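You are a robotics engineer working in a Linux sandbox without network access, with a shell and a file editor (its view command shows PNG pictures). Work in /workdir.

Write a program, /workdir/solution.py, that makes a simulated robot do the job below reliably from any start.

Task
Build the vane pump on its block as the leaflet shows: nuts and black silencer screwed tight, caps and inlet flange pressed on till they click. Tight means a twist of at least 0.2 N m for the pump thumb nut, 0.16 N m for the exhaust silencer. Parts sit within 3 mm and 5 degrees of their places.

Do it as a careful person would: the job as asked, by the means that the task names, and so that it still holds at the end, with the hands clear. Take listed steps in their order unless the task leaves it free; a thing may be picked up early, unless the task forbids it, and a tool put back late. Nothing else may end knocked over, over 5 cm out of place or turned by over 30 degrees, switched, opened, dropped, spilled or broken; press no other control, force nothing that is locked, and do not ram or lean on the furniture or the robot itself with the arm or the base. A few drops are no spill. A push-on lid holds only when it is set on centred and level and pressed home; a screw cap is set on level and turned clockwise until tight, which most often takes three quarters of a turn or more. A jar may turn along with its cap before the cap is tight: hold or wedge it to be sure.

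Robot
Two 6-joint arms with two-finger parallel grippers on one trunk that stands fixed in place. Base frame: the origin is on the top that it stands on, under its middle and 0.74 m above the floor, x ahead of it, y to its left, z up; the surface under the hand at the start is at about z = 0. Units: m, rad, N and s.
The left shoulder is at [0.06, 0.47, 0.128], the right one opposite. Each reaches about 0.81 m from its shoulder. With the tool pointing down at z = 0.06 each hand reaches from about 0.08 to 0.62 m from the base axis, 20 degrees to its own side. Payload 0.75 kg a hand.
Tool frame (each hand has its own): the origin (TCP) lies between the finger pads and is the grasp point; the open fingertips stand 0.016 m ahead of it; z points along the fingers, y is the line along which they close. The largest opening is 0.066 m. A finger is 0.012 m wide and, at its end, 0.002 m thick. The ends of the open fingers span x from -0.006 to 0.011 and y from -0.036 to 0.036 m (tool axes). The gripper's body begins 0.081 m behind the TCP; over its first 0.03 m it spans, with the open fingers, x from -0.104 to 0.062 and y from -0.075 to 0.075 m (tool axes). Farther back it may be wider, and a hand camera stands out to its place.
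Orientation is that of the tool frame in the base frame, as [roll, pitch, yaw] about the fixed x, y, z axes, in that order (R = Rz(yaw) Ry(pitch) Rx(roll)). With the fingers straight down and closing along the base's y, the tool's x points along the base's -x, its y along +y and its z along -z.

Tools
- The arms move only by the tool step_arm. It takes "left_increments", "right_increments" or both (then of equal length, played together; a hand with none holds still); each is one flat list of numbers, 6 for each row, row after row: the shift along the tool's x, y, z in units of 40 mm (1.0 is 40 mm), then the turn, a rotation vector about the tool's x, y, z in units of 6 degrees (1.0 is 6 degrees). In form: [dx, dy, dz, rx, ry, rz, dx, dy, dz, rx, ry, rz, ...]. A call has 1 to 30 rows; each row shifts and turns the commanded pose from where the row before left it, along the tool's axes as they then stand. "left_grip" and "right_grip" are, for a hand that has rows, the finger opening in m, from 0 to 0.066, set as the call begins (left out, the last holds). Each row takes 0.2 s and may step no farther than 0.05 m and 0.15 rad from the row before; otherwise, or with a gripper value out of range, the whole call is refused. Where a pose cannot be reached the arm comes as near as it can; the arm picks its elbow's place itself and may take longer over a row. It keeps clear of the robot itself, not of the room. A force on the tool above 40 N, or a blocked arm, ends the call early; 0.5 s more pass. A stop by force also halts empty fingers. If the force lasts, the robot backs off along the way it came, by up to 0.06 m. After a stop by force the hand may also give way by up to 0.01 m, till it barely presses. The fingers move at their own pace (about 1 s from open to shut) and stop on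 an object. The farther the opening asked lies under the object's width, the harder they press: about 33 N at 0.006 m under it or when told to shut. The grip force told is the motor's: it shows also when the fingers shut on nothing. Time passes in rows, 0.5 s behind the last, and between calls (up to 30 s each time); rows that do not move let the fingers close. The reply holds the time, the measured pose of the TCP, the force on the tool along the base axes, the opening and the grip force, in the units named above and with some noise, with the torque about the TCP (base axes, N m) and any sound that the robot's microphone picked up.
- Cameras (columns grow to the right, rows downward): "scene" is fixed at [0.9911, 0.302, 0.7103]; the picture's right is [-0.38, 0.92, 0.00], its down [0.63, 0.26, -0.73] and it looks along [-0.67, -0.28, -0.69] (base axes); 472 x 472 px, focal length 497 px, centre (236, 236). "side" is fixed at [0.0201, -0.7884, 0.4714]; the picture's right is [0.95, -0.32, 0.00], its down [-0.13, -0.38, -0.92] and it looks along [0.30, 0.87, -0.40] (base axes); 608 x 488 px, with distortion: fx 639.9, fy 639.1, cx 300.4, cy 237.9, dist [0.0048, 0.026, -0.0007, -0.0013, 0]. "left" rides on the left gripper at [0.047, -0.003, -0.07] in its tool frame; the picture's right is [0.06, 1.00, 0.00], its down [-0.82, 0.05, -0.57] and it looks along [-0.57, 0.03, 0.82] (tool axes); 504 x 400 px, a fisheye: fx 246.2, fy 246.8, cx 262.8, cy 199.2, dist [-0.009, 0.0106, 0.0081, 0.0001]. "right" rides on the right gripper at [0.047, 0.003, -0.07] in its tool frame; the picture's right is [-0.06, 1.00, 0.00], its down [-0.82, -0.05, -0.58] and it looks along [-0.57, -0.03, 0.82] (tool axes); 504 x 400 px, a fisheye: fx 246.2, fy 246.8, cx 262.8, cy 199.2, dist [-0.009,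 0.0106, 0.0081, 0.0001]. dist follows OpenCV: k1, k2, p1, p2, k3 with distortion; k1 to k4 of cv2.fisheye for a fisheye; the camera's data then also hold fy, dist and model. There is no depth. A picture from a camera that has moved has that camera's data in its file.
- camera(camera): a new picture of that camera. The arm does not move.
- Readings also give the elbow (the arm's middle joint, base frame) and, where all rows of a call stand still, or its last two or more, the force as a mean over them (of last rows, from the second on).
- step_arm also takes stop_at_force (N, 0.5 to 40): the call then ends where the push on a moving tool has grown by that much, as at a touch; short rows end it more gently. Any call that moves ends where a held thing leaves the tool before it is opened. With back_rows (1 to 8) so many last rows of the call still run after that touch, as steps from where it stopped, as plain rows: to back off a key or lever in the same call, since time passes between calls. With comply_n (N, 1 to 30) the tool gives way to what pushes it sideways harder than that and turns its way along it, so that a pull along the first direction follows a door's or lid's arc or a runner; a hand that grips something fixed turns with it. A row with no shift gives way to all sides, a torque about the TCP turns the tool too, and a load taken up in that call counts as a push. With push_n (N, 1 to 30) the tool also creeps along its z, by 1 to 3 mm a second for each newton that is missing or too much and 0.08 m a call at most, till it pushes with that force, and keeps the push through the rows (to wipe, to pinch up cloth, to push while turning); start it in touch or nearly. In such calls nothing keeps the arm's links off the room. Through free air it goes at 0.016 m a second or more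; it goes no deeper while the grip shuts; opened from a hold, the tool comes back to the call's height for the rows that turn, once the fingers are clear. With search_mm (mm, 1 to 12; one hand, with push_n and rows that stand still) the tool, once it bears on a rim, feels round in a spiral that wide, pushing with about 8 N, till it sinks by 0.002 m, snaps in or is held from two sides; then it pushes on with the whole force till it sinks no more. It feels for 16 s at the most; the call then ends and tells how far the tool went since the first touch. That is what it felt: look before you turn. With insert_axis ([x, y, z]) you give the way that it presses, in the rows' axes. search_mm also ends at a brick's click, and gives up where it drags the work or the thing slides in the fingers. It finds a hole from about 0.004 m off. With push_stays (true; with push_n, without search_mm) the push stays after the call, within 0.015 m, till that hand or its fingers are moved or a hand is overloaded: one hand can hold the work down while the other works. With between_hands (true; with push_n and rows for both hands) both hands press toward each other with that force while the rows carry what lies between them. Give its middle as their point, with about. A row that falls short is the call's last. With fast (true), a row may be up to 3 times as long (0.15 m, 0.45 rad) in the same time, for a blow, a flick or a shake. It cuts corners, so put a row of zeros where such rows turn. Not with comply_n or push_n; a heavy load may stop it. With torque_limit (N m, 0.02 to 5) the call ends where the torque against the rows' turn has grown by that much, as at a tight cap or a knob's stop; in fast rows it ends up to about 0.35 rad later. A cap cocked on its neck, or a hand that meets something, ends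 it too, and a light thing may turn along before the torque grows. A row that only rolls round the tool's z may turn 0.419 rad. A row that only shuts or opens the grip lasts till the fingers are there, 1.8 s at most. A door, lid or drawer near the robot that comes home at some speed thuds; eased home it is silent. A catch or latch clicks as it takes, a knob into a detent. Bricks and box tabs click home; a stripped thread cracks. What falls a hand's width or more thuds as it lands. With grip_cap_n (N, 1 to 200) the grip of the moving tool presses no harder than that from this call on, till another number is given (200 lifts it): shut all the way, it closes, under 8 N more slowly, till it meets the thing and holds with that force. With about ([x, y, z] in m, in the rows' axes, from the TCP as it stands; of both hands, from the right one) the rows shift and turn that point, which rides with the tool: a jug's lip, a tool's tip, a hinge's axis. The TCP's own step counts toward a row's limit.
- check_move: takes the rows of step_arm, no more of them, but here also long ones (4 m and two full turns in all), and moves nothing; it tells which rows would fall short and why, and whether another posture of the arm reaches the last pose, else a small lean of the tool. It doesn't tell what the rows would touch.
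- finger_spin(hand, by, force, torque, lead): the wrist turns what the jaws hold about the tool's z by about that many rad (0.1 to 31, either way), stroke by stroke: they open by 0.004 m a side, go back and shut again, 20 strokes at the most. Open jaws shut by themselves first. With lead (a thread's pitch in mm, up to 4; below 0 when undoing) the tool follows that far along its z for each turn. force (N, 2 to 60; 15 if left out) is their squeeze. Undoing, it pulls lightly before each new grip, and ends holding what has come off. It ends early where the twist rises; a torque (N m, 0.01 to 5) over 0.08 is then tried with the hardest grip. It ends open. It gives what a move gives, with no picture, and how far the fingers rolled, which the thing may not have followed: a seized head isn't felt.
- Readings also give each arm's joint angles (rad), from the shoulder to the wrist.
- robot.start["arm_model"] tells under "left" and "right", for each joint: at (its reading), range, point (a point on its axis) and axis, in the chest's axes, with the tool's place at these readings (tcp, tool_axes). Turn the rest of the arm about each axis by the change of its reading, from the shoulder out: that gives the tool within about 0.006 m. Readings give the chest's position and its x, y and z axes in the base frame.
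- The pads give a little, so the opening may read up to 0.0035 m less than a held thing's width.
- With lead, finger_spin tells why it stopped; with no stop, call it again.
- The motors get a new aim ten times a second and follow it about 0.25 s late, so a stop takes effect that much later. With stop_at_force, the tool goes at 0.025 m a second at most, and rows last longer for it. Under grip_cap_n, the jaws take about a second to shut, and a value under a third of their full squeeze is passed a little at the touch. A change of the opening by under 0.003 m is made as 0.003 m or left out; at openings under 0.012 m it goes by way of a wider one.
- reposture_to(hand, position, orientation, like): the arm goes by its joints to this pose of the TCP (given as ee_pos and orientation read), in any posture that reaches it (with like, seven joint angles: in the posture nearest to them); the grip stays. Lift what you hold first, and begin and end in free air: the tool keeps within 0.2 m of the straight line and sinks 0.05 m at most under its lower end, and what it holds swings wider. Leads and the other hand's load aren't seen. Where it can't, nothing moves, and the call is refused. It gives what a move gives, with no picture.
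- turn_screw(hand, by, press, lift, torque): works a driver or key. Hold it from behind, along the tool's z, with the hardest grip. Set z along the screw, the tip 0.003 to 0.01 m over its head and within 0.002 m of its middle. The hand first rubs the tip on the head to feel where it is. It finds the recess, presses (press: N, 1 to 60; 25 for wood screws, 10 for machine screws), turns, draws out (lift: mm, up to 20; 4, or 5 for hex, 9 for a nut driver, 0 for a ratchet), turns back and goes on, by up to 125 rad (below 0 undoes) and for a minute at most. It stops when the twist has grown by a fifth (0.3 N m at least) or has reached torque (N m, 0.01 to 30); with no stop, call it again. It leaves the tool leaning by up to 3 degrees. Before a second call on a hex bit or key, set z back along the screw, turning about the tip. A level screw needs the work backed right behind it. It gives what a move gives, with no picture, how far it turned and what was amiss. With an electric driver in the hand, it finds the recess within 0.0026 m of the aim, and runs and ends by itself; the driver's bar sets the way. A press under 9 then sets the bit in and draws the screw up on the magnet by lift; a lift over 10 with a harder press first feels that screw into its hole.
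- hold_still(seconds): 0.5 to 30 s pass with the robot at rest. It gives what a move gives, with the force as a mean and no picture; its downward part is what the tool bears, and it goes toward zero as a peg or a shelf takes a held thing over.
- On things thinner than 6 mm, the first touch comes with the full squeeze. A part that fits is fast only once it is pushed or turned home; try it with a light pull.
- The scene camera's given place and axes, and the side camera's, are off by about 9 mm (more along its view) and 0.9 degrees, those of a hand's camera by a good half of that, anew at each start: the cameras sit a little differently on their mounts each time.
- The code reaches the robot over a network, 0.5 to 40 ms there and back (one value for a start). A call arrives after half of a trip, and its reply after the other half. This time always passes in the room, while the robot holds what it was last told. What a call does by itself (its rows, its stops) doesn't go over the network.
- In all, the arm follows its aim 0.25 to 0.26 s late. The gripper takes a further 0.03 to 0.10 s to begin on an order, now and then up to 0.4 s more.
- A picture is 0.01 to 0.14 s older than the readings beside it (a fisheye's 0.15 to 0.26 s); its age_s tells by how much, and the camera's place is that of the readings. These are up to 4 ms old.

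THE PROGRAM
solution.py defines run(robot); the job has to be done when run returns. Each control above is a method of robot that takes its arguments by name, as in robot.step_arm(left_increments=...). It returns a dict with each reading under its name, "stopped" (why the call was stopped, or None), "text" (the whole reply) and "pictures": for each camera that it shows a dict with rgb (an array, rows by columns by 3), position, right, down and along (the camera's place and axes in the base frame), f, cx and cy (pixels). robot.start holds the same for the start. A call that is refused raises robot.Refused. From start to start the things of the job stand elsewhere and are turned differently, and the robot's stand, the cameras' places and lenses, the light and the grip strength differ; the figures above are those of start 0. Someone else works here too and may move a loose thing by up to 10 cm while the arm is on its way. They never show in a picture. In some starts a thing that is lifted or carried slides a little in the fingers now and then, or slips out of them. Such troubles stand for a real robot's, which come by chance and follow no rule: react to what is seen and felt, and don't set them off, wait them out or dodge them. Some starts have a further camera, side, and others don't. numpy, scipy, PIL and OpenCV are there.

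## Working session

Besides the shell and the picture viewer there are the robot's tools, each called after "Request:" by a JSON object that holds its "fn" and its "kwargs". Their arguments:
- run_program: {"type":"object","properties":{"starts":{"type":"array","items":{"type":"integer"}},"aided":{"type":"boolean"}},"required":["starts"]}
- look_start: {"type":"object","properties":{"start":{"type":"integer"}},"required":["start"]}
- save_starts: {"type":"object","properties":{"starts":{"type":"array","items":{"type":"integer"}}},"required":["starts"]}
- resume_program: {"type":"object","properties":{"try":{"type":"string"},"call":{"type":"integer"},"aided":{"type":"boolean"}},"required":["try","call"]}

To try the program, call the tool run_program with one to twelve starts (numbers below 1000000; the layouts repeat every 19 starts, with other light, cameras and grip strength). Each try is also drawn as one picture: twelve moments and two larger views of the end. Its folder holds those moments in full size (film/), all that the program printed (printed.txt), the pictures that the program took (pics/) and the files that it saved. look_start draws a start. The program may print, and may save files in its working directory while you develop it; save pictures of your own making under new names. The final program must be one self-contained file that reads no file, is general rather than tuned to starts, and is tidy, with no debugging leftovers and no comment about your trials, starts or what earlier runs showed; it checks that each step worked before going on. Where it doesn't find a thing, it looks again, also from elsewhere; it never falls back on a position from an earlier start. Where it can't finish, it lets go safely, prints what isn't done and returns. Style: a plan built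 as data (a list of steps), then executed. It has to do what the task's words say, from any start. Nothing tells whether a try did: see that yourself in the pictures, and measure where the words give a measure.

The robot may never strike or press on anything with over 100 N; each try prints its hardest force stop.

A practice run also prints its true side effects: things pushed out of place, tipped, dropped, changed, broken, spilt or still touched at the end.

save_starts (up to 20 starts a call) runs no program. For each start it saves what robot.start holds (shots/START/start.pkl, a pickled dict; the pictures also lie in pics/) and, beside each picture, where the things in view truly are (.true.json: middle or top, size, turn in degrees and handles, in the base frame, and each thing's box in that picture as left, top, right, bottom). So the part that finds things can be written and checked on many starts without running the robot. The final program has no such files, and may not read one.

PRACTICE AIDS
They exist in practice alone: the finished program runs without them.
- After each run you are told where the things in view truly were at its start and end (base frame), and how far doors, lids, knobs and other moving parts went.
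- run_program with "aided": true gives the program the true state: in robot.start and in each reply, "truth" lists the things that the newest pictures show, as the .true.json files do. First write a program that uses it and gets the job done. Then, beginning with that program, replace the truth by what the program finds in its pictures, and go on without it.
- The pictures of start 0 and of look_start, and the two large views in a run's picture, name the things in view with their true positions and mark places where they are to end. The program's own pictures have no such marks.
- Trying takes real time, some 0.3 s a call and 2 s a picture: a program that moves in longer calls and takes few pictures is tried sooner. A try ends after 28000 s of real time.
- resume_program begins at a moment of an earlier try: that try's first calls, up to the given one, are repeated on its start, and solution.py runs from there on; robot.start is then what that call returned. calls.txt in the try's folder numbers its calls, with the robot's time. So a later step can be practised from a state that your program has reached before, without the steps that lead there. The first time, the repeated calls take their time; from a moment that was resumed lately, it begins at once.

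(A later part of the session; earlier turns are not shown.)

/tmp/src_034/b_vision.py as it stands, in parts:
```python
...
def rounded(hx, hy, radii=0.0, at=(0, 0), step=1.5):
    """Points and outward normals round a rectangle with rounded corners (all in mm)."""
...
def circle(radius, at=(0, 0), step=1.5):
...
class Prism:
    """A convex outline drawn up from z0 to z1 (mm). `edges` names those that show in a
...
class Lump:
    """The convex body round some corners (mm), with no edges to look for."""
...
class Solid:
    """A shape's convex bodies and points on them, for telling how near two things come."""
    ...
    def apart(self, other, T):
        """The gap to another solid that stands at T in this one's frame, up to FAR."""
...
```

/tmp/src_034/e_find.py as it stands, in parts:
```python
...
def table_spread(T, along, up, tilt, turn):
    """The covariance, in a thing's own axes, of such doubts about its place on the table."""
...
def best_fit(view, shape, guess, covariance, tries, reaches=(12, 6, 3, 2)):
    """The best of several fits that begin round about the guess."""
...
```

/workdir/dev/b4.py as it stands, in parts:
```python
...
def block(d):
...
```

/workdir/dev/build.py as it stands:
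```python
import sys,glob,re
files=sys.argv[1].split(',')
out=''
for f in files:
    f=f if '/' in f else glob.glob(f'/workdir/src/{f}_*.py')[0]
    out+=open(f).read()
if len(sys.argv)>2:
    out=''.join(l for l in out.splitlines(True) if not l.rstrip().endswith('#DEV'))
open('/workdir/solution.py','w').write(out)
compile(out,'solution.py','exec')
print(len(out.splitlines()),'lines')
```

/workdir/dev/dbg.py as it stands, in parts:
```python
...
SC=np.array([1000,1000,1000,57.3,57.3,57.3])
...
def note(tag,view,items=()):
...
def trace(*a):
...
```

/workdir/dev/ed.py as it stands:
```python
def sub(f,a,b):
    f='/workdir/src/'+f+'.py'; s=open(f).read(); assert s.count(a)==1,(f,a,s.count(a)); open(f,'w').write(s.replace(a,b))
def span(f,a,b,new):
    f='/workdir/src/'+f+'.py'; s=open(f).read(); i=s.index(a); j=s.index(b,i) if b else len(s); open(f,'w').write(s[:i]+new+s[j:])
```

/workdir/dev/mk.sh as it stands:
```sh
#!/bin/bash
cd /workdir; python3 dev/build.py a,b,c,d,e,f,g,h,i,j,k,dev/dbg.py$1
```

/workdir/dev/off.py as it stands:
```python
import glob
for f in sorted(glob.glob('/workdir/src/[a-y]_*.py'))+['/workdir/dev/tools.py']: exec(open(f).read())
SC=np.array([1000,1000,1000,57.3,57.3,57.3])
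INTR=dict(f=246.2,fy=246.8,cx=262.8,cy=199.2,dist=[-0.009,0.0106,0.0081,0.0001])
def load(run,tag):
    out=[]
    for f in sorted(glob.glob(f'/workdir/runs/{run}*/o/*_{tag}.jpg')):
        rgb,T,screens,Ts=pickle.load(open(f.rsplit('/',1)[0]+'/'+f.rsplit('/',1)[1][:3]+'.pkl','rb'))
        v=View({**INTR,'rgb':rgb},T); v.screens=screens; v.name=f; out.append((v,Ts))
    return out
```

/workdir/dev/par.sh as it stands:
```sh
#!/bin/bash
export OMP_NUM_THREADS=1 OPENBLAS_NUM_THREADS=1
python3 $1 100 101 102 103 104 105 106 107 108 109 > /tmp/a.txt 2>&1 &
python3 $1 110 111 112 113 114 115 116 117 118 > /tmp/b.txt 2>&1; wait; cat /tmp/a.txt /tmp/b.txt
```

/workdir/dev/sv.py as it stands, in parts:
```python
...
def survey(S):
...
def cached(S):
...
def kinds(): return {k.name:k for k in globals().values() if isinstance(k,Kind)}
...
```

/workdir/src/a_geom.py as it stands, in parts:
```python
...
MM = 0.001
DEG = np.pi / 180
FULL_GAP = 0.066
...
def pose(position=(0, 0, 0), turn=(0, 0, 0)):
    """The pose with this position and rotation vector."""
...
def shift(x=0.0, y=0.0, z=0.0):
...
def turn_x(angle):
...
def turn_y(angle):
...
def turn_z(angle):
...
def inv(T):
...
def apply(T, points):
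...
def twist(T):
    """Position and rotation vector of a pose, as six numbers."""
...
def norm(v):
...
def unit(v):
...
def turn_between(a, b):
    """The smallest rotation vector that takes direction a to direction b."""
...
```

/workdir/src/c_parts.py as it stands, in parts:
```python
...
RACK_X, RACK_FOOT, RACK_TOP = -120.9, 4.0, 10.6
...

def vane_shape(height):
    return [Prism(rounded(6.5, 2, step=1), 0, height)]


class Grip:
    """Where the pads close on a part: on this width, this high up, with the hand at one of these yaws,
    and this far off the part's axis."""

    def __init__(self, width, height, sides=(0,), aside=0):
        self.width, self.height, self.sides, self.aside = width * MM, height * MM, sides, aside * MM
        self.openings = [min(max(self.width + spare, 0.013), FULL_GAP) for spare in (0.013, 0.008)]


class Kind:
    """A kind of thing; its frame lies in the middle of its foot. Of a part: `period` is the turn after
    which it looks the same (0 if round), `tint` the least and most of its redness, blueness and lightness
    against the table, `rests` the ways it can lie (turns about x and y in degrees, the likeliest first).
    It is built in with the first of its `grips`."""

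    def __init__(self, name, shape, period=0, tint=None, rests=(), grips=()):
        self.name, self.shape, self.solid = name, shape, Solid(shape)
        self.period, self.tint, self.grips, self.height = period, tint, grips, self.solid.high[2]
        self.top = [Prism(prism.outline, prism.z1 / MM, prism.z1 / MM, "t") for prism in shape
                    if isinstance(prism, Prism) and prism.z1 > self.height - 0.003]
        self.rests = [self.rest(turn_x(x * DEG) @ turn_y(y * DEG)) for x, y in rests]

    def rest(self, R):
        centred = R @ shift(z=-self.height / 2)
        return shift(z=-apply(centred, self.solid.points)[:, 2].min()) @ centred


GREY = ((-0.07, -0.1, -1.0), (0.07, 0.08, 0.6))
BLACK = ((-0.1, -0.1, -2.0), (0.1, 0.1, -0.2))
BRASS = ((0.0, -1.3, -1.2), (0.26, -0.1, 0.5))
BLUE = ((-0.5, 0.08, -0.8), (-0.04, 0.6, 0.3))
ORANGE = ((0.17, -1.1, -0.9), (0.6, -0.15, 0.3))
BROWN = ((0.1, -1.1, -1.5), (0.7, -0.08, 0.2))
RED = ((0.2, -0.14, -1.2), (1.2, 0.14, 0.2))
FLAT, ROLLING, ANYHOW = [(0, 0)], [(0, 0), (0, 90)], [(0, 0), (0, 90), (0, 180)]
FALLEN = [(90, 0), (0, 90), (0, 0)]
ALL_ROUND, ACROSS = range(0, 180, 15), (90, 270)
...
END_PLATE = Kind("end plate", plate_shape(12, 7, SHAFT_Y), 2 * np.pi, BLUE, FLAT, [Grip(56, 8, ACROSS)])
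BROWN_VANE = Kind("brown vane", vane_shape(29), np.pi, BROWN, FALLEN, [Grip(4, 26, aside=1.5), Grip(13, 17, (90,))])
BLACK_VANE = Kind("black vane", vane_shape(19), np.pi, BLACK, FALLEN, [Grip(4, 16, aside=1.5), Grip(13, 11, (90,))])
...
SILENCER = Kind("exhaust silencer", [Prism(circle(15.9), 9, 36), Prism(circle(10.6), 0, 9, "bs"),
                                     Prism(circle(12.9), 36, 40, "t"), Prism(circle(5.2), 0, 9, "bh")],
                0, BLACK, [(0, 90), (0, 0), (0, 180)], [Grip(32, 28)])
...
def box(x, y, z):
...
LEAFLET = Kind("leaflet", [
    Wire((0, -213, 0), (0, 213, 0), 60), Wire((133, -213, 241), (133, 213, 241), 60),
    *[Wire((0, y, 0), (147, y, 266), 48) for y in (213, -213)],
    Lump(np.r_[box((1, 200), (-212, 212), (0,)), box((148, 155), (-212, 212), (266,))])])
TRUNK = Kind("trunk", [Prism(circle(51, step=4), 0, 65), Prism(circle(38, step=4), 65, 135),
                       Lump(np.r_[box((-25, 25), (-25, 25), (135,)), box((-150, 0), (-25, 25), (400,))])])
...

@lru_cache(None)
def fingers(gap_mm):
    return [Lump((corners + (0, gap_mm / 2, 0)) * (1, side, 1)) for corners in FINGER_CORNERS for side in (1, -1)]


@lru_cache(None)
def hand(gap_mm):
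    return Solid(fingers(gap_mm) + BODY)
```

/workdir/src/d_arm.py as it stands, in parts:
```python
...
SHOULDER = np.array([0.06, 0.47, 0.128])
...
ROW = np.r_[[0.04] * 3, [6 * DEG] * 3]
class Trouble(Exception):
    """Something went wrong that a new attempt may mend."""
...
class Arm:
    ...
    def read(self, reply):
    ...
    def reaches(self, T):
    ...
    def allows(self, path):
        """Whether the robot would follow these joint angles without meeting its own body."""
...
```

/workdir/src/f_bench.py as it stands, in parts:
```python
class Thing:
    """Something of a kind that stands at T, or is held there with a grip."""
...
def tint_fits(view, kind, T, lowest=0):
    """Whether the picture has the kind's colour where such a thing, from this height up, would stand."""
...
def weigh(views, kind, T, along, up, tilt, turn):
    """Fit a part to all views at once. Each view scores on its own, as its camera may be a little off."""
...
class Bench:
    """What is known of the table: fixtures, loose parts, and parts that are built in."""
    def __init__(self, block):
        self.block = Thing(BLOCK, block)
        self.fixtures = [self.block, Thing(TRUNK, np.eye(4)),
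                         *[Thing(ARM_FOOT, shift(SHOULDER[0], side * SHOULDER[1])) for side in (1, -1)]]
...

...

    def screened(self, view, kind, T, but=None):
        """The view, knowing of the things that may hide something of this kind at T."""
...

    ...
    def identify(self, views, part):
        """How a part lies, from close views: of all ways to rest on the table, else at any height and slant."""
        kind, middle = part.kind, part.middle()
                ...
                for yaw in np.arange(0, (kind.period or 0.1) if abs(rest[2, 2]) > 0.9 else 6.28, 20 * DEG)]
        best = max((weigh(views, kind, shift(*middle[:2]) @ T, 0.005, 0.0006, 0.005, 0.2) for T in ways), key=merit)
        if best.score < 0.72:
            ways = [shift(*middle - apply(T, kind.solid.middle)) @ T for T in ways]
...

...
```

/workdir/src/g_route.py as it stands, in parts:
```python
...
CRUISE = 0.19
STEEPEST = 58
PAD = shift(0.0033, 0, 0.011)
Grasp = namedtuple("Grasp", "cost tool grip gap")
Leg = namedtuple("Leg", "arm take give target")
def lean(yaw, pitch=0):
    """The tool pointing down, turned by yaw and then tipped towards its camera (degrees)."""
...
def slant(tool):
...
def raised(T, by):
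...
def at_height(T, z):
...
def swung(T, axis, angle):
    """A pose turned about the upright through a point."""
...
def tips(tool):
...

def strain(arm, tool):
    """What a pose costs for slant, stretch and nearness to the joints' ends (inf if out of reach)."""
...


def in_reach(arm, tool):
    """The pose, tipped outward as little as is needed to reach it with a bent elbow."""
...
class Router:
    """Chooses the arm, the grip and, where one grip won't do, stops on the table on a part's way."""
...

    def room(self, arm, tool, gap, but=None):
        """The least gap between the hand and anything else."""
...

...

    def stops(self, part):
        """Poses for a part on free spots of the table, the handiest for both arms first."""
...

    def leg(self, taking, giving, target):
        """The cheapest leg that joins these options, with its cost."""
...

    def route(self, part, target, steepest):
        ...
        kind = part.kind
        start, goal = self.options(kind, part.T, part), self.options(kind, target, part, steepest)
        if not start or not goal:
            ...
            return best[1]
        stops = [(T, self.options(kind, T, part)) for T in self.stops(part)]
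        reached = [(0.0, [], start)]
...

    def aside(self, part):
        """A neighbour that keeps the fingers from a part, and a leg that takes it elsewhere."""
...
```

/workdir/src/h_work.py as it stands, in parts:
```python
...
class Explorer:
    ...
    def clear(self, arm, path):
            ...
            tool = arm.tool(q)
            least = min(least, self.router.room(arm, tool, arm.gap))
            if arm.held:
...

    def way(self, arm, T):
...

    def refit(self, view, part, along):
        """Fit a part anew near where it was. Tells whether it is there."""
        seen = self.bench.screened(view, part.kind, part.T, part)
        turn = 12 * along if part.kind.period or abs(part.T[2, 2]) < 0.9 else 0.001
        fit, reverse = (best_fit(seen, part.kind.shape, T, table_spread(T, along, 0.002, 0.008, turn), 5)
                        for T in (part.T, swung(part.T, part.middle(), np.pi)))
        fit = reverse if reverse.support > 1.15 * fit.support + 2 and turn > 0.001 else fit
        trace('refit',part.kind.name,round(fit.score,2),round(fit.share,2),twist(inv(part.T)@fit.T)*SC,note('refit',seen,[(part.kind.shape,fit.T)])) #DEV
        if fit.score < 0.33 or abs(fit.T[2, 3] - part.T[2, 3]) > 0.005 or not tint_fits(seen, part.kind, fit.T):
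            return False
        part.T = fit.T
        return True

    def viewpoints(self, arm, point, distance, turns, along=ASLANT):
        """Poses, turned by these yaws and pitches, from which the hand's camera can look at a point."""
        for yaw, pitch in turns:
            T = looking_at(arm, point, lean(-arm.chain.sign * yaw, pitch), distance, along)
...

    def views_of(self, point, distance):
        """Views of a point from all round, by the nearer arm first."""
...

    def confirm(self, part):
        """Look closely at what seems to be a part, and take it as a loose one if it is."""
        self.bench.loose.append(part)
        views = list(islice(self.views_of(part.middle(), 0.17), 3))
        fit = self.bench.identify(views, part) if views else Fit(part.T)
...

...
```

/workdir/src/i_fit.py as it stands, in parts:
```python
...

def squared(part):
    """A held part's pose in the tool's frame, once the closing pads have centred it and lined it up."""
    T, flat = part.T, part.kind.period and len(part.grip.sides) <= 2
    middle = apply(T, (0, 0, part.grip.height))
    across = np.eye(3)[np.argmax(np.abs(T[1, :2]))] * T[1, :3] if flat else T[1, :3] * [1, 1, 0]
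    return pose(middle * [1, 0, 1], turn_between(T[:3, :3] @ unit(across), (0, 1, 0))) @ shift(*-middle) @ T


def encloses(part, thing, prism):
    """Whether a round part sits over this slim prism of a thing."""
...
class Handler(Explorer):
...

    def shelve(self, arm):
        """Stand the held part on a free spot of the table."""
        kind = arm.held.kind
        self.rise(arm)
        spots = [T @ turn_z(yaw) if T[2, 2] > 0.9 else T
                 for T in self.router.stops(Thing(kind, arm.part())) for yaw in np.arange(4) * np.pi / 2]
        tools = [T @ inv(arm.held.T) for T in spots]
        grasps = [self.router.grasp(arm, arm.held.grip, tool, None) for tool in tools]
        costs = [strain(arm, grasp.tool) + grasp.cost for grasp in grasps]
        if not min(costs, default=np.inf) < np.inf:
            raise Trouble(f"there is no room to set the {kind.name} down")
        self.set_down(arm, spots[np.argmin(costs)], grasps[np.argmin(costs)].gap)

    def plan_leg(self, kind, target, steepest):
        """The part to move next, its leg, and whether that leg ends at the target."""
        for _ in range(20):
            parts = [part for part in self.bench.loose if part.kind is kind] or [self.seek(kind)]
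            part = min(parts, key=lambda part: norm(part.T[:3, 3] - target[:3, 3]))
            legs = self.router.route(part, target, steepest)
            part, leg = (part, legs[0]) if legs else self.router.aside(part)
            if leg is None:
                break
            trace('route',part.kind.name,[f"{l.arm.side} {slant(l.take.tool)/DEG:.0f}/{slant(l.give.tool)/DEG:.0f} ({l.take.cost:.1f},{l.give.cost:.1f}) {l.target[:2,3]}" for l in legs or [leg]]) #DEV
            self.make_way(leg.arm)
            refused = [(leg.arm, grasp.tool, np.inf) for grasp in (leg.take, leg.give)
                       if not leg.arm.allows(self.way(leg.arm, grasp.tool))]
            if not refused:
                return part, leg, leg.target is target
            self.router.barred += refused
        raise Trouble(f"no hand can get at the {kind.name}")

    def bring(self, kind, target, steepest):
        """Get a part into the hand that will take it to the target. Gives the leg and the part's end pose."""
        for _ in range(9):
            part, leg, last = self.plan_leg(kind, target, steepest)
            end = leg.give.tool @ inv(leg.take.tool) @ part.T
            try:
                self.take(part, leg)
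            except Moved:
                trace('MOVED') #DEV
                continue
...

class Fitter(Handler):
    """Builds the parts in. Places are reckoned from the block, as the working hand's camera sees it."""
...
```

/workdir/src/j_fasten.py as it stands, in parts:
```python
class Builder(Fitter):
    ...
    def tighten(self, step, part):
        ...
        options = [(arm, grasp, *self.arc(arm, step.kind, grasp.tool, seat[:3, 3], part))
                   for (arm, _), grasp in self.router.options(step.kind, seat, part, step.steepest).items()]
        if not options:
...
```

View /workdir/v/a.png

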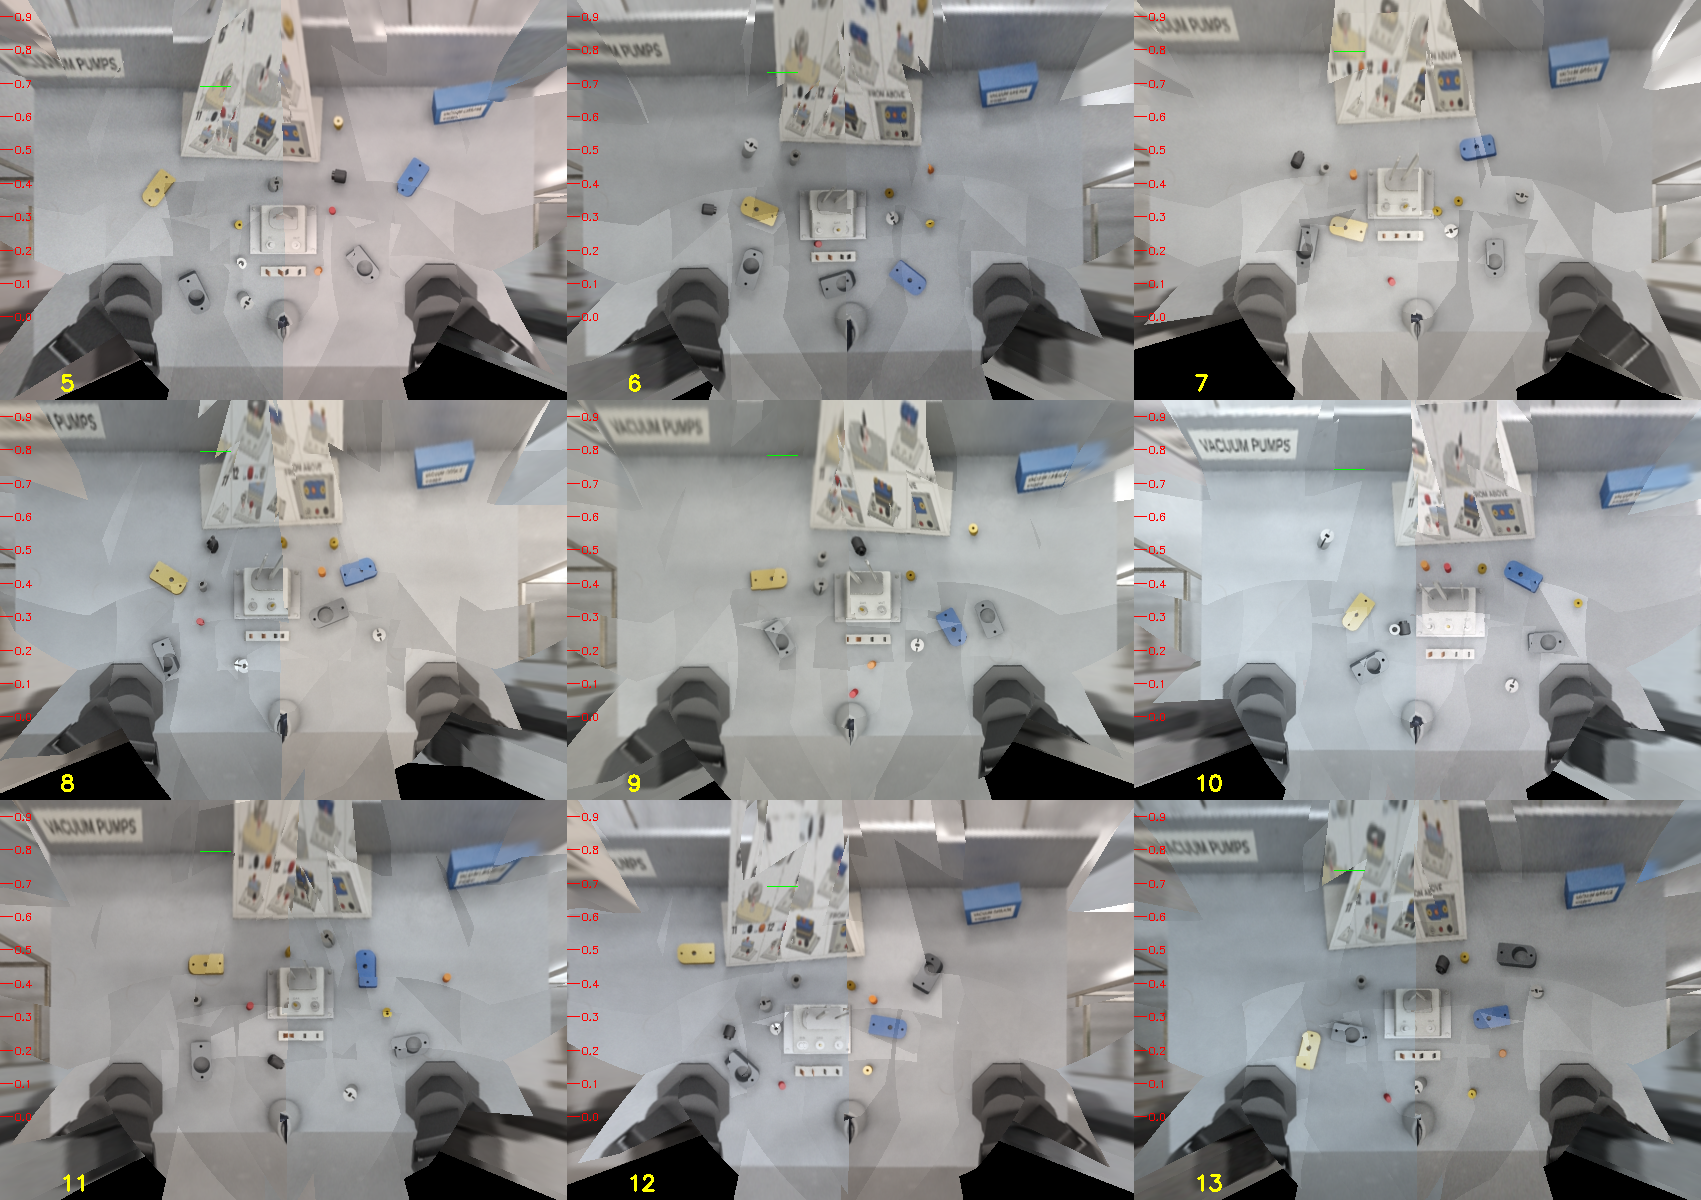

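```bash
cd /workdir; rm -rf /tmp/src_035; cp -r src /tmp/src_035; cat > /tmp/e.py <<'E'
exec(open('/workdir/dev/ed.py').read())
# ---- parts
span('c_parts','class Grip:','GREY = ','''class Grip:
    """Where the pads close on a part: on this width, this high up, with the hand at one of these yaws,
    and this far off the part's axis. An `endwise` grip closes on the part's two ends."""

    def __init__(self, width, height, sides=(0,), aside=0, endwise=False):
        self.width, self.height, self.aside = width * MM, height * MM, aside * MM
        self.sides, self.endwise = sides, endwise
        self.openings = [min(max(self.width + spare, 0.013), FULL_GAP) for spare in (0.013, 0.008, 0.005)]


class Kind:
    """A kind of thing; its frame lies in the middle of its foot. Of a part: `period` is the turn after
    which it looks the same (0 if round), `tint` the least and most of its redness, blueness and lightness
    against the table, `rests` the ways it can lie (turns about x and y in degrees, the likeliest first).
    It is built in with the first of its `grips`; its `spares` only serve to get it out of a tight spot."""

    def __init__(self, name, shape, period=0, tint=None, rests=(), grips=(), spares=()):
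        self.name, self.shape, self.solid = name, shape, Solid(shape)
        self.period, self.tint, self.grips, self.height = period, tint, grips, self.solid.high[2]
        self.spares = [*spares, Grip(self.height / MM, self.height / MM / 2, endwise=True)]
        self.top = [Prism(prism.outline, prism.z1 / MM, prism.z1 / MM, "t") for prism in shape
                    if isinstance(prism, Prism) and prism.z1 > self.height - 0.003]
        self.rests = [self.rest(turn_x(x * DEG) @ turn_y(y * DEG)) for x, y in rests]

    def rest(self, R):
        centred = R @ shift(z=-self.height / 2)
        return shift(z=-apply(centred, self.solid.points)[:, 2].min()) @ centred


def vane(name, height, tint):
    grips = [Grip(4, height - 3, aside=1.5), Grip(13, 0.58 * height, (90,))]
    spares = [Grip(13, 3, (90,)), Grip(13, height - 3, (90,)), Grip(4, 3), Grip(4, height / 2)]
    return Kind(name, [Prism(rounded(6.5, 2, step=1), 0, height)], np.pi, tint, FALLEN, grips, spares)


''')
span('c_parts','def vane_shape','class Grip:','')
span('c_parts','BROWN_VANE = ','NUT = ','BROWN_VANE, BLACK_VANE = vane("brown vane", 29, BROWN), vane("black vane", 19, BLACK)\n')
sub('c_parts','TRUNK = Kind(','''BACK_WALL = Kind("back wall", [Lump(box((428, 460), (-750, 750), (0, 140)))])
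GREASE_BOX = Kind("grease box", [Lump(box((312, 390), (-605, -442), (0, 60)))])
TRUNK = Kind(''')
# ---- bench
sub('f_bench','self.fixtures = [self.block, Thing(TRUNK, np.eye(4)),','self.fixtures = [self.block, Thing(BACK_WALL, block), Thing(GREASE_BOX, block), Thing(TRUNK, np.eye(4)),')
sub('f_bench','    def screened(self','''    def floor(self, point):
        """The height of what lies under a point: the table, the rack or the block."""
        local = apply(inv(self.block.T), point)
        return max([0, *(prism.z1 for prism in self.block.kind.shape if prism.solid and prism.z1 < local[2] + 0.003
                         and (Prism.DIRECTIONS @ local[:2] < prism.support).all())])

    def screened(self''')
sub('f_bench','''of all ways to rest on the table, else at any height and slant."""''','''of all ways to rest on a level, else at any height and slant."""''')
sub('f_bench','''        best = max((weigh(views, kind, shift(*middle[:2]) @ T, 0.005, 0.0006, 0.005, 0.2) for T in ways), key=merit)
''','''        best = max((weigh(views, kind, shift(*middle[:2], level) @ T, 0.005, 0.0006, 0.005, 0.2)
                    for T in ways for level in {0, self.floor(middle)}), key=merit)
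''')
# ---- router
span('g_route','@lru_cache(None)\ndef holds','def strain','''@lru_cache(None)
def holds(kind, grip):
    """The poses of the tool in a part's frame for this grip. In each, the fingertips
    stay off the table however the part may lie."""
    found = []
    upwards = [np.array([0, 0, 1.0])] + [rest[2, :3] * (s, s, 1) for rest in kind.rests for s in (1, -1)]
    pitches = [0] if grip.endwise and not kind.period else np.r_[-4, 4, np.arange(-180, 180, 7.5)]
    for yaw, pitch, roll in product(grip.sides, pitches, (90, -90) if grip.endwise else (0,)):
        G = shift(z=grip.height) @ turn_x(roll * DEG) @ lean(yaw, pitch) @ inv(PAD) @ shift(-grip.aside)
        for up in upwards:
            if abs(up @ G[:3, 1]) < 0.1 and up @ G[:3, 2] < -np.cos(STEEPEST * DEG):
                heights = kind.solid.points @ up
                lowest = heights.min() + min(2.5 * MM, np.ptp(heights) / 3)
                G = shift(*up * max(lowest - (tips(G) @ up).min(), 0)) @ G
        if hand(round(grip.width / MM) + 3).apart(kind.solid, inv(G)) > 0:
            found.append(G)
    return found


''')
span('g_route','    def room(self, arm','    def stops(','''    def room(self, tool, gap, but=None, leeway=0):
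        """The least gap between the hand and anything else, as if all but the table gave way by `leeway`."""
        solid = hand(round(gap / MM))
        return min(self.bench.room(solid, tool, but) + leeway, 2 * apply(tool, solid.points)[:, 2].min())

    def grasp(self, arm, grip, tool, but=None, leeway=0):
        """The cost of coming straight down to this pose, and the opening to do it with."""
        above = [raised(tool, 0.02), in_reach(arm, raised(tool, 0.05)), in_reach(arm, at_height(tool, CRUISE))]
        best = Grasp(np.inf, tool, grip, 0)
        if not all(arm.reaches(T) for T in above) or not arm.reaches(raised(tool, 0.025)):
            return best
        worry = sum(weight for other, T, weight in self.barred
                    if other is arm and norm(twist(inv(T) @ tool) / ROW) < 1.5)
        shut = self.room(tool, grip.width, but, leeway)
        for extra, gap in zip((0, 0.15, 1.5), grip.openings) if shut > MM else ():
            if worry + extra + 0.15 > best.cost:
                break
            room = min(shut, self.room(tool, gap, but, leeway))
            if room > MM:
                room = min(room, *(self.room(T, gap, but, leeway) for T in above))
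            if room > MM and worry + extra + (2.5 * MM / room) ** 2 < best.cost:
                best = Grasp(worry + extra + (2.5 * MM / room) ** 2, tool, grip, gap)
        return best

    def options(self, part, T, grips, steepest=STEEPEST, leeway=0):
        """For each arm and hold, the best grasp of the part if it were at T."""
        kind, found = part.kind, {}
        spins = [turn_z(a) for a in np.arange(0, 6.28, kind.period or 15 * DEG)]
        for index, (grip, G) in enumerate((grip, G) for grip in grips for G in holds(kind, grip)):
            tools = [tool for tool in (T @ spin @ G for spin in spins)
                     if abs(tool[2, 1]) < (0.6 if kind.period or leeway else 0.15) and slant(tool) < steepest * DEG]
            for arm in self.arms:
                best = Grasp(8.0, None, grip, 0)
                costs = [strain(arm, tool) + 0.4 * (slant(tool) / (steepest * DEG)) ** 2 + 8 * tool[2, 1] ** 2
                         for tool in tools]
                for cost, tool in sorted(zip(costs, tools), key=lambda pair: pair[0]):
                    if cost + 0.05 > best.cost:
                        break
                    grasp = self.grasp(arm, grip, tool, part, leeway)
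                    best = min(best, grasp._replace(cost=cost + grasp.cost), key=lambda grasp: grasp.cost)
                if best.tool is not None:
                    found[arm, index] = best
        return found

''')
sub('g_route','start, goal = self.options(kind, part.T, part), self.options(kind, target, part, steepest)','start, goal = self.options(part, part.T, kind.grips), self.options(part, target, kind.grips[:1], steepest)')
sub('g_route','self.options(kind, T, part)) for T in self.stops(part)]','self.options(part, T, kind.grips)) for T in self.stops(part)]')
span('g_route','    def aside(self',None,'''    def lift(self, part, leeway=0):
        """The best way to just pick a part up, as a leg that ends anywhere."""
        options = self.options(part, part.T, [*part.kind.grips, *part.kind.spares], leeway=leeway)
        arm, index = min(options, key=lambda key: options[key].cost, default=(None, None))
        return arm and Leg(arm, options[arm, index], None, None)

    def hinders(self, other, part):
        """Whether the fingers could get at the part if this other one were gone."""
        self.bench.loose.remove(other)
        freed = self.options(part, part.T, part.kind.grips)
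        self.bench.loose.append(other)
        return bool(freed)

    def unblock(self, part):
        """What to put elsewhere when a part has no route, and its leg: a neighbour that is in the way,
        else the part itself, if need be with the fingers brushing what is beside it."""
        neighbours = sorted(self.bench.loose, key=lambda other: norm(other.middle() - part.middle()))[1:4]
        hemmed_in = not self.options(part, part.T, part.kind.grips)
        tries = [(other, 0) for other in neighbours if hemmed_in and other.T[2, 3] != RACK_FOOT * MM
                 and self.hinders(other, part)]
        for thing, leeway in tries + [(part, 0), (part, 0.0015), (part, 0.003)]:
            leg = self.lift(thing, leeway)
            if leg:
                return thing, leg
        return part, None
''')
sub('g_route',''' and other.T[2, 3] != RACK_FOOT * MM
                 and self.hinders''',' and self.hinders')
import re
for f in ('h_work','i_fit','j_fasten'):
    p=f'/workdir/src/{f}.py'; s=open(p).read(); s=s.replace('self.router.room(arm, ','self.router.room('); open(p,'w').write(s)
sub('j_fasten','self.router.options(step.kind, seat, part, step.steepest)','self.router.options(part, seat, step.kind.grips, step.steepest)')
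# ---- explorer
span('h_work','    def refit(self','    def viewpoints','''    def refit(self, view, part, along):
        """Fit a part anew near where it was. Tells whether it is there. The plates and the lying
        silencer look much the same end for end, so from near by they are tried both ways round."""
        kind, seen = part.kind, self.bench.screened(view, part.kind, part.T, part)
        upright = abs(part.T[2, 2]) > 0.9
        turn = 12 * along if kind.period or not upright else 0.001
        ways = [part.T] + [swung(part.T, part.middle(), np.pi)] * (kind.period > np.pi or kind is SILENCER and not upright)
        fits = [best_fit(seen, kind.shape, T, table_spread(T, along, 0.002, 0.008, turn), 5) for T in ways]
        fit = fits[-1] if fits[-1].support > 1.15 * fits[0].support + 2 else fits[0]
        trace('refit',part.kind.name,round(fit.score,2),round(fit.share,2),twist(inv(part.T)@fit.T)*SC,note('refit',seen,[(part.kind.shape,fit.T)])) #DEV
        if fit.score < (0.33 if tint_fits(seen, kind, fit.T) else 0.55) or abs(fit.T[2, 3] - part.T[2, 3]) > 0.005:
            return False
        part.T = fit.T
        return True

''')
span('h_work','    def views_of','    def confirm','''    def views_of(self, point, *distances):
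        """Views of a point from all round, by the nearer arm first."""
        for distance, arm in product(distances, sorted(self.arms, key=lambda arm: norm(arm.chain.shoulder - point))):
            for T in self.viewpoints(arm, point, distance, ALL_SIDES):
                self.travel(arm, T, FULL_GAP)
                yield self.look(arm)

''')
sub('h_work','self.views_of(part.middle(), 0.17), 3)','self.views_of(part.middle(), 0.17, 0.22, 0.28), 3)')
# ---- handler
span('i_fit','def squared','def encloses','''def squared(part):
    """A held part's pose in the tool's frame, once the closing pads have centred it and lined it up."""
    T, flat = part.T, part.grip.endwise or part.kind.period and len(part.grip.sides) <= 2
    middle = apply(T, (0, 0, part.grip.height))
    across = np.eye(3)[np.argmax(np.abs(T[1, :3]))] * T[1, :3] if flat else T[1, :3] * [1, 1, 0]
    return pose(middle * [1, 0, 1], turn_between(T[:3, :3] @ unit(across), (0, 1, 0))) @ shift(*-middle) @ T


''')
span('i_fit','    def shelve(self','class Fitter','''    def shelve(self, arm):
        """Set the held part on a free spot of the table, away from where it is now."""
        part = Thing(arm.held.kind, arm.part())
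        self.rise(arm)
        spots = [T @ turn_z(yaw * DEG) for T in self.router.stops(part) if norm((T - part.T)[:2, 3]) > 0.1
                 for yaw in range(0, 360, 30 if T[2, 2] > 0.9 else round(part.kind.period / DEG) or 30)]
        tools = [(T, T @ inv(arm.held.T)) for T in spots]
        ways = [(strain(arm, tool) + 8 * tool[2, 1] ** 2, T, tool) for T, tool in tools if slant(tool) < 65 * DEG]
        ways = [(cost, T, self.router.grasp(arm, arm.held.grip, tool))
                for cost, T, tool in sorted(ways, key=lambda way: way[0])[:40]]
        for cost, T, grasp in sorted(ways, key=lambda way: way[0] + way[2].cost):
            if cost + grasp.cost < np.inf and arm.allows(self.way(arm, grasp.tool)):
                return self.set_down(arm, T, grasp.gap)
        raise Trouble(f"there is no room to set the {part.kind.name} down")

    def plan_leg(self, kind, target, steepest):
        """The part to move next on the way to having one of this kind at the target, and its leg."""
        for _ in range(20):
            parts = [part for part in self.bench.loose if part.kind is kind] or [self.seek(kind)]
            part = min(parts, key=lambda part: norm(part.T[:3, 3] - target[:3, 3]))
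            legs = self.router.route(part, target, steepest)
            part, leg = (part, legs[0]) if legs else self.router.unblock(part)
            if leg is None:
                break
            trace('route',part.kind.name,[f"{l.arm.side} {slant(l.take.tool)/DEG:.0f}/{slant(l.give.tool)/DEG:.0f} ({l.take.cost:.1f},{l.give.cost:.1f}) {l.target[:2,3]}" for l in legs] if legs else ('LIFT',leg.arm.side,round(slant(leg.take.tool)/DEG),round(leg.take.cost,1),leg.take.grip.width,leg.take.gap)) #DEV
            self.make_way(leg.arm)
            refused = [(leg.arm, grasp.tool, np.inf) for grasp in (leg.take, leg.give)
                       if grasp and not leg.arm.allows(self.way(leg.arm, grasp.tool))]
            if not refused:
                return part, leg
            self.router.barred += refused
        raise Trouble(f"no hand can get at the {kind.name}")

    def bring(self, kind, target, steepest):
        """Get a part into the hand that will take it to the target. Gives the leg and the part's end pose."""
        for _ in range(9):
            part, leg = self.plan_leg(kind, target, steepest)
            end = leg.give and leg.give.tool @ inv(leg.take.tool) @ part.T
            try:
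                self.take(part, leg)
            except Moved:
                trace('MOVED') #DEV
                continue
            except Trouble:
                self.router.barred.append((leg.arm, leg.take.tool, 0.5))
                raise
            if leg.target is target:
                return leg, end
            if leg.give:
                self.set_down(leg.arm, end, leg.give.gap)
            else:
                self.shelve(leg.arm)
        raise Trouble(f"the {kind.name} couldn't be brought")


''')
E
python3 /tmp/e.py; grep -n "router.room\|router.options\|router.grasp\|openings" src/*.py | cut -c1-170; dev/mk.sh ,dev/drop.py
```

```text
src/c_parts.py:44:        self.openings = [min(max(self.width + spare, 0.013), FULL_GAP) for spare in (0.013, 0.008, 0.005)]
src/g_route.py:104:        for extra, gap in zip((0, 0.15, 1.5), grip.openings) if shut > MM else ():
src/h_work.py:54:            least = min(least, self.router.room(tool, arm.gap))
src/h_work.py:89:        if grip and self.bench and self.router.room(arm.tool(), grip) < 0.008:
src/h_work.py:105:                if strain(arm, T) < 1 and self.router.room(T, FULL_GAP) > 0.019]
src/h_work.py:183:            if strain(arm, T) < 1.5 and self.router.room(T, FULL_GAP) > 0.015:
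src/i_fit.py:113:        ways = [(cost, T, self.router.grasp(arm, arm.held.grip, tool))
src/i_fit.py:208:                if self.router.room(over(self.bench.block.T, place[2, 3]), arm.held.grip.width) < -0.001:
src/j_fasten.py:12:                    and self.router.room(T, kind.grips[0].openings[0], but) > 0.003)
src/j_fasten.py:56:        arm.grip(grip.openings[0], grip_cap_n=200)
src/j_fasten.py:64:                   for (arm, _), grasp in self.router.options(part, seat, step.kind.grips, step.steepest).items()]
src/j_fasten.py:69:        self.travel(arm, in_reach(arm, raised(swung(grasp.tool, seat[:3, 3], first), 0.035)), grasp.grip.openings[0])
src/j_fasten.py:127:                arm.grip(lost.grip.openings[1])
2144 lines
```

```bash
cd /workdir; cat > /tmp/e.py <<'E'
exec(open('/workdir/dev/ed.py').read())
span('g_route','    def stops(self','    def leg(self','''    def stops(self, part, rests):
        """Poses for a part, in these rests, on free spots of the table that are handy for both arms."""
        kind, spots = part.kind, []
        probe = Solid([Prism(circle(kind.solid.radius / MM + 25, step=6), 0, 60)])
        grid = [(x, y) for x in np.arange(0.12, 0.5, 0.02) for y in np.arange(-0.4, 0.41, 0.02)]
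        for spot in sorted(grid, key=lambda spot: np.hypot(spot[0] - SHOULDER[0], abs(spot[1]) + SHOULDER[1])):
            if (len(spots) < 8 and all(norm(np.subtract(spot, other)) > 0.09 for other in spots)
                    and self.bench.room(probe, shift(*spot), part) > 0):
                spots.append(spot)
        return [shift(*spot) @ turn_z(yaw) @ rest for spot in spots for rest in rests
                for yaw in np.arange(0, (kind.period or 0.1) if abs(rest[2, 2]) > 0.9 else 6.28, 45 * DEG)]

''')
sub('g_route','''        stops = [(T, self.options(part, T, kind.grips)) for T in self.stops(part)]''','''        rests = [rest for rest in kind.rests if rest[2, 2] > (0.9 if part.T[2, 2] > 0.9 else -0.9)]
        stops = [(T, self.options(part, T, kind.grips)) for T in self.stops(part, rests)]''')
sub('i_fit','self.router.stops(part) if norm((T - part.T)[:2, 3]) > 0.1\n                 for yaw in range(0, 360, 30 if T[2, 2] > 0.9 else round(part.kind.period / DEG) or 30)]','self.router.stops(part, part.kind.rests) for yaw in turns\n                 if norm((T - part.T)[:2, 3]) > 0.1]')
sub('i_fit','''        self.rise(arm)
        spots =''','''        self.rise(arm)
        turns = range(0, 360, round(part.kind.period / DEG) or 20)
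        spots =''')
E
python3 /tmp/e.py
cat > dev/r5.py <<'E'
exec(open('/workdir/dev/sv.py').read())
import time
def trace(*a): pass
def bench_of(S):
    K=kinds(); B,V=cached(S); L=[Thing(K[n],T) for n,T in pickle.load(open(f'/workdir/dev/bench_{S}.pkl','rb'))]
    b=Bench(B); b.fixtures+=[t for t in L if t.kind is LEAFLET]; b.loose=L[5:]; return b
def show(l): return f"{l.arm.side[0]}{slant(l.take.tool)/DEG:.0f}/{slant(l.give.tool)/DEG:.0f}({l.take.cost:.1f},{l.give.cost:.1f})"
rng=np.random.default_rng(int(sys.argv[1]))
for S in map(int,sys.argv[1:]):
    r,log=survey(S); F=Builder(r); F.bench=b=bench_of(S); F.router=R=Router(b,F.arms); out=[]; t=time.time()
    for i in range(12):
        p=b.loose[i%4] if i<8 else rng.choice([q for q in b.loose[4:] if q.kind.period<4]); old=p.T
        while 1:
            xy=old[:2,3]+rng.normal(size=2)*(0.025 if i<8 else 0.05); rest=p.kind.rests[rng.choice([0,0,0,1]) if i<8 else rng.integers(len(p.kind.rests))]
            T=shift(*xy,b.floor(np.r_[xy,0.04]))@turn_z(rng.uniform(0,6.28))@rest
            if b.room(p.kind.solid,T,p)>-0.0001: break
        p.T=T; s=''
        if R.options(p,T,p.kind.grips): s='.'
        else:
            o,l=R.unblock(p); s=f"{p.kind.name}{(apply(inv(b.block.T),p.middle())*1000).round()}"+('NONE' if l is None else f"{'self' if o is p else o.kind.name} w{l.take.grip.width*1000:.0f} c{l.take.cost:.1f} room{R.room(l.take.tool,l.take.gap,o)*1000:.1f}")
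        out.append(s); p.T=old
    print(S%19,round(time.time()-t),' | '.join(out),flush=True)
E
time dev/par.sh dev/r5.py
```

```text
Traceback (most recent call last):
  File "/workdir/dev/r5.py", line 14, in <module>
    xy=old[:2,3]+rng.normal(size=2)*(0.025 if i<8 else 0.05); rest=p.kind.rests[rng.choice([0,0,0,1]) if i<8 else rng.integers(len(p.kind.rests))]
                                                                   ~~~~~~~~~~~~^^^^^^^^^^^^^^^^^^^^^^^^^^^^^^^^^^^^^^^^^^^^^^^^^^^^^^^^^^^^^^^^^^^
IndexError: list index out of range
Traceback (most recent call last):
  File "/workdir/dev/r5.py", line 14, in <module>
    xy=old[:2,3]+rng.normal(size=2)*(0.025 if i<8 else 0.05); rest=p.kind.rests[rng.choice([0,0,0,1]) if i<8 else rng.integers(len(p.kind.rests))]
                                                                   ~~~~~~~~~~~~^^^^^^^^^^^^^^^^^^^^^^^^^^^^^^^^^^^^^^^^^^^^^^^^^^^^^^^^^^^^^^^^^^^
IndexError: list index out of range
real	0m3.939s
user	0m5.642s
sys	0m0.221s
```

```bash
cd /workdir; python3 - <<'E'
import pickle
print([n for n,T in pickle.load(open('/workdir/dev/bench_100.pkl','rb'))])
E
sed -i 's/p=b.loose\[i%4\] if i<8 else rng.choice(\[q for q in b.loose\[4:\] if q.kind.period<4\])/p=[q for q in b.loose if "vane" in q.kind.name][i%4] if i<8 else rng.choice([q for q in b.loose if q.kind.period<4 and "vane" not in q.kind.name])/' dev/r5.py; time dev/par.sh dev/r5.py
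```

```text
['block', 'trunk', "arm's foot", "arm's foot", 'leaflet', 'brown vane', 'brown vane', 'black vane', 'black vane', 'tall stator', 'short stator', 'dividing plate', 'end plate', 'tall rotor', 'short rotor', 'exhaust silencer', 'inlet flange', 'pump thumb nut', 'pump thumb nut', 'shaft cap', 'ballast cap']
5 6 brown vane[-150.   61.    2.]self w13 c1.2 room2.7 | . | . | . | . | . | . | . | . | . | . | .
6 8 . | . | black vane[-145.  -27.    7.]self w19 c5.5 room1.1 | . | . | . | black vane[-119.  -81.    2.]self w19 c0.9 room2.7 | . | . | . | . | .
7 8 . | . | . | . | . | . | . | . | pump thumb nut[ -80. -128.   11.]NONE | . | . | .
8 5 . | brown vane[-96.  53.   2.]self w13 c3.4 room0.3 | . | . | . | . | . | . | . | . | . | .
9 5 . | brown vane[-90.   7.   7.]self w4 c0.8 room3.2 | . | . | . | . | . | . | . | . | . | .
10 7 . | . | . | . | . | . | . | . | . | . | . | .
11 8 brown vane[-128.   83.    2.]self w29 c0.9 room2.7 | . | . | . | . | black vane[-94. -26.   2.]self w13 c2.7 room2.3 | . | . | . | . | . | pump thumb nut[222.  30.  11.]self w26 c3.3 room2.1
12 6 brown vane[-147.   92.    7.]ballast cap w20 c0.1 room9.1 | . | . | . | . | . | . | . | . | . | . | .
13 9 . | . | black vane[-94. -12.   2.]self w19 c1.0 room2.7 | brown vane[-89.  13.   2.]brown vane w13 c0.0 room14.4 | . | . | black vane[-95. -35.   2.]self w13 c3.1 room0.5 | . | . | . | . | .
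14 13 brown vane[-158.   49.    2.]self w29 c2.4 room0.4 | . | black vane[-133.    5.   13.]NONE | black vane[-156.  -31.    2.]self w13 c2.4 room-1.2 | black vane[-166.  -62.    7.]self w19 c0.6 room4.1 | brown vane[-122.   83.    2.]self w29 c2.2 room2.6 | black vane[-143.  -34.    6.]self w4 c2.4 room-1.3 | . | . | . | . | .
15 7 . | . | . | black vane[-125.  -32.   13.]black vane w13 c1.6 room2.5 | . | . | . | . | . | . | . | .
16 8 . | . | black vane[-150.    5.    2.]self w19 c0.9 room2.6 | . | . | . | . | brown vane[-85.  50.   7.]self w29 c0.3 room5.0 | . | . | . | .
17 8 . | . | . | . | . | brown vane[-91. -25.   2.]self w13 c2.5 room0.2 | . | . | . | exhaust silencer[144.  -9.  16.]tall rotor w37 c1.6 room2.6 | . | .
18 7 . | . | . | . | . | brown vane[-85.   9.   2.]self w29 c1.1 room2.7 | . | . | . | . | . | .
0 5 . | . | . | . | brown vane[-86.  84.   7.]self w4 c0.3 room5.0 | . | . | . | . | . | . | .
1 5 brown vane[-80.  67.   7.]self w4 c1.1 room3.3 | . | . | . | . | . | . | black vane[-148.   49.    2.]self w13 c1.1 room2.7 | . | . | . | .
2 11 brown vane[-145.   45.    2.]self w29 c1.0 room2.5 | . | . | black vane[-95. -64.   7.]self w4 c2.1 room1.8 | . | black vane[-149.  -35.    2.]self w19 c0.9 room2.7 | black vane[-93.  -8.   7.]self w4 c1.0 room2.7 | . | . | . | . | .
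3 9 . | . | . | . | . | . | . | black vane[-100.    3.    7.]self w4 c2.5 room-1.3 | . | . | . | .
4 10 . | . | black vane[-94. -10.   7.]self w4 c0.7 room3.4 | . | . | brown vane[-58.  16.  28.]self w29 c3.5 room1.3 | brown vane[-113.   31.   13.]brown vane w13 c0.1 room10.4 | . | . | . | . | .
real	1m16.809s
user	2m25.964s
sys	0m0.604s
```

```bash
cd /workdir; dev/mk.sh
```

```text
2103 lines
```

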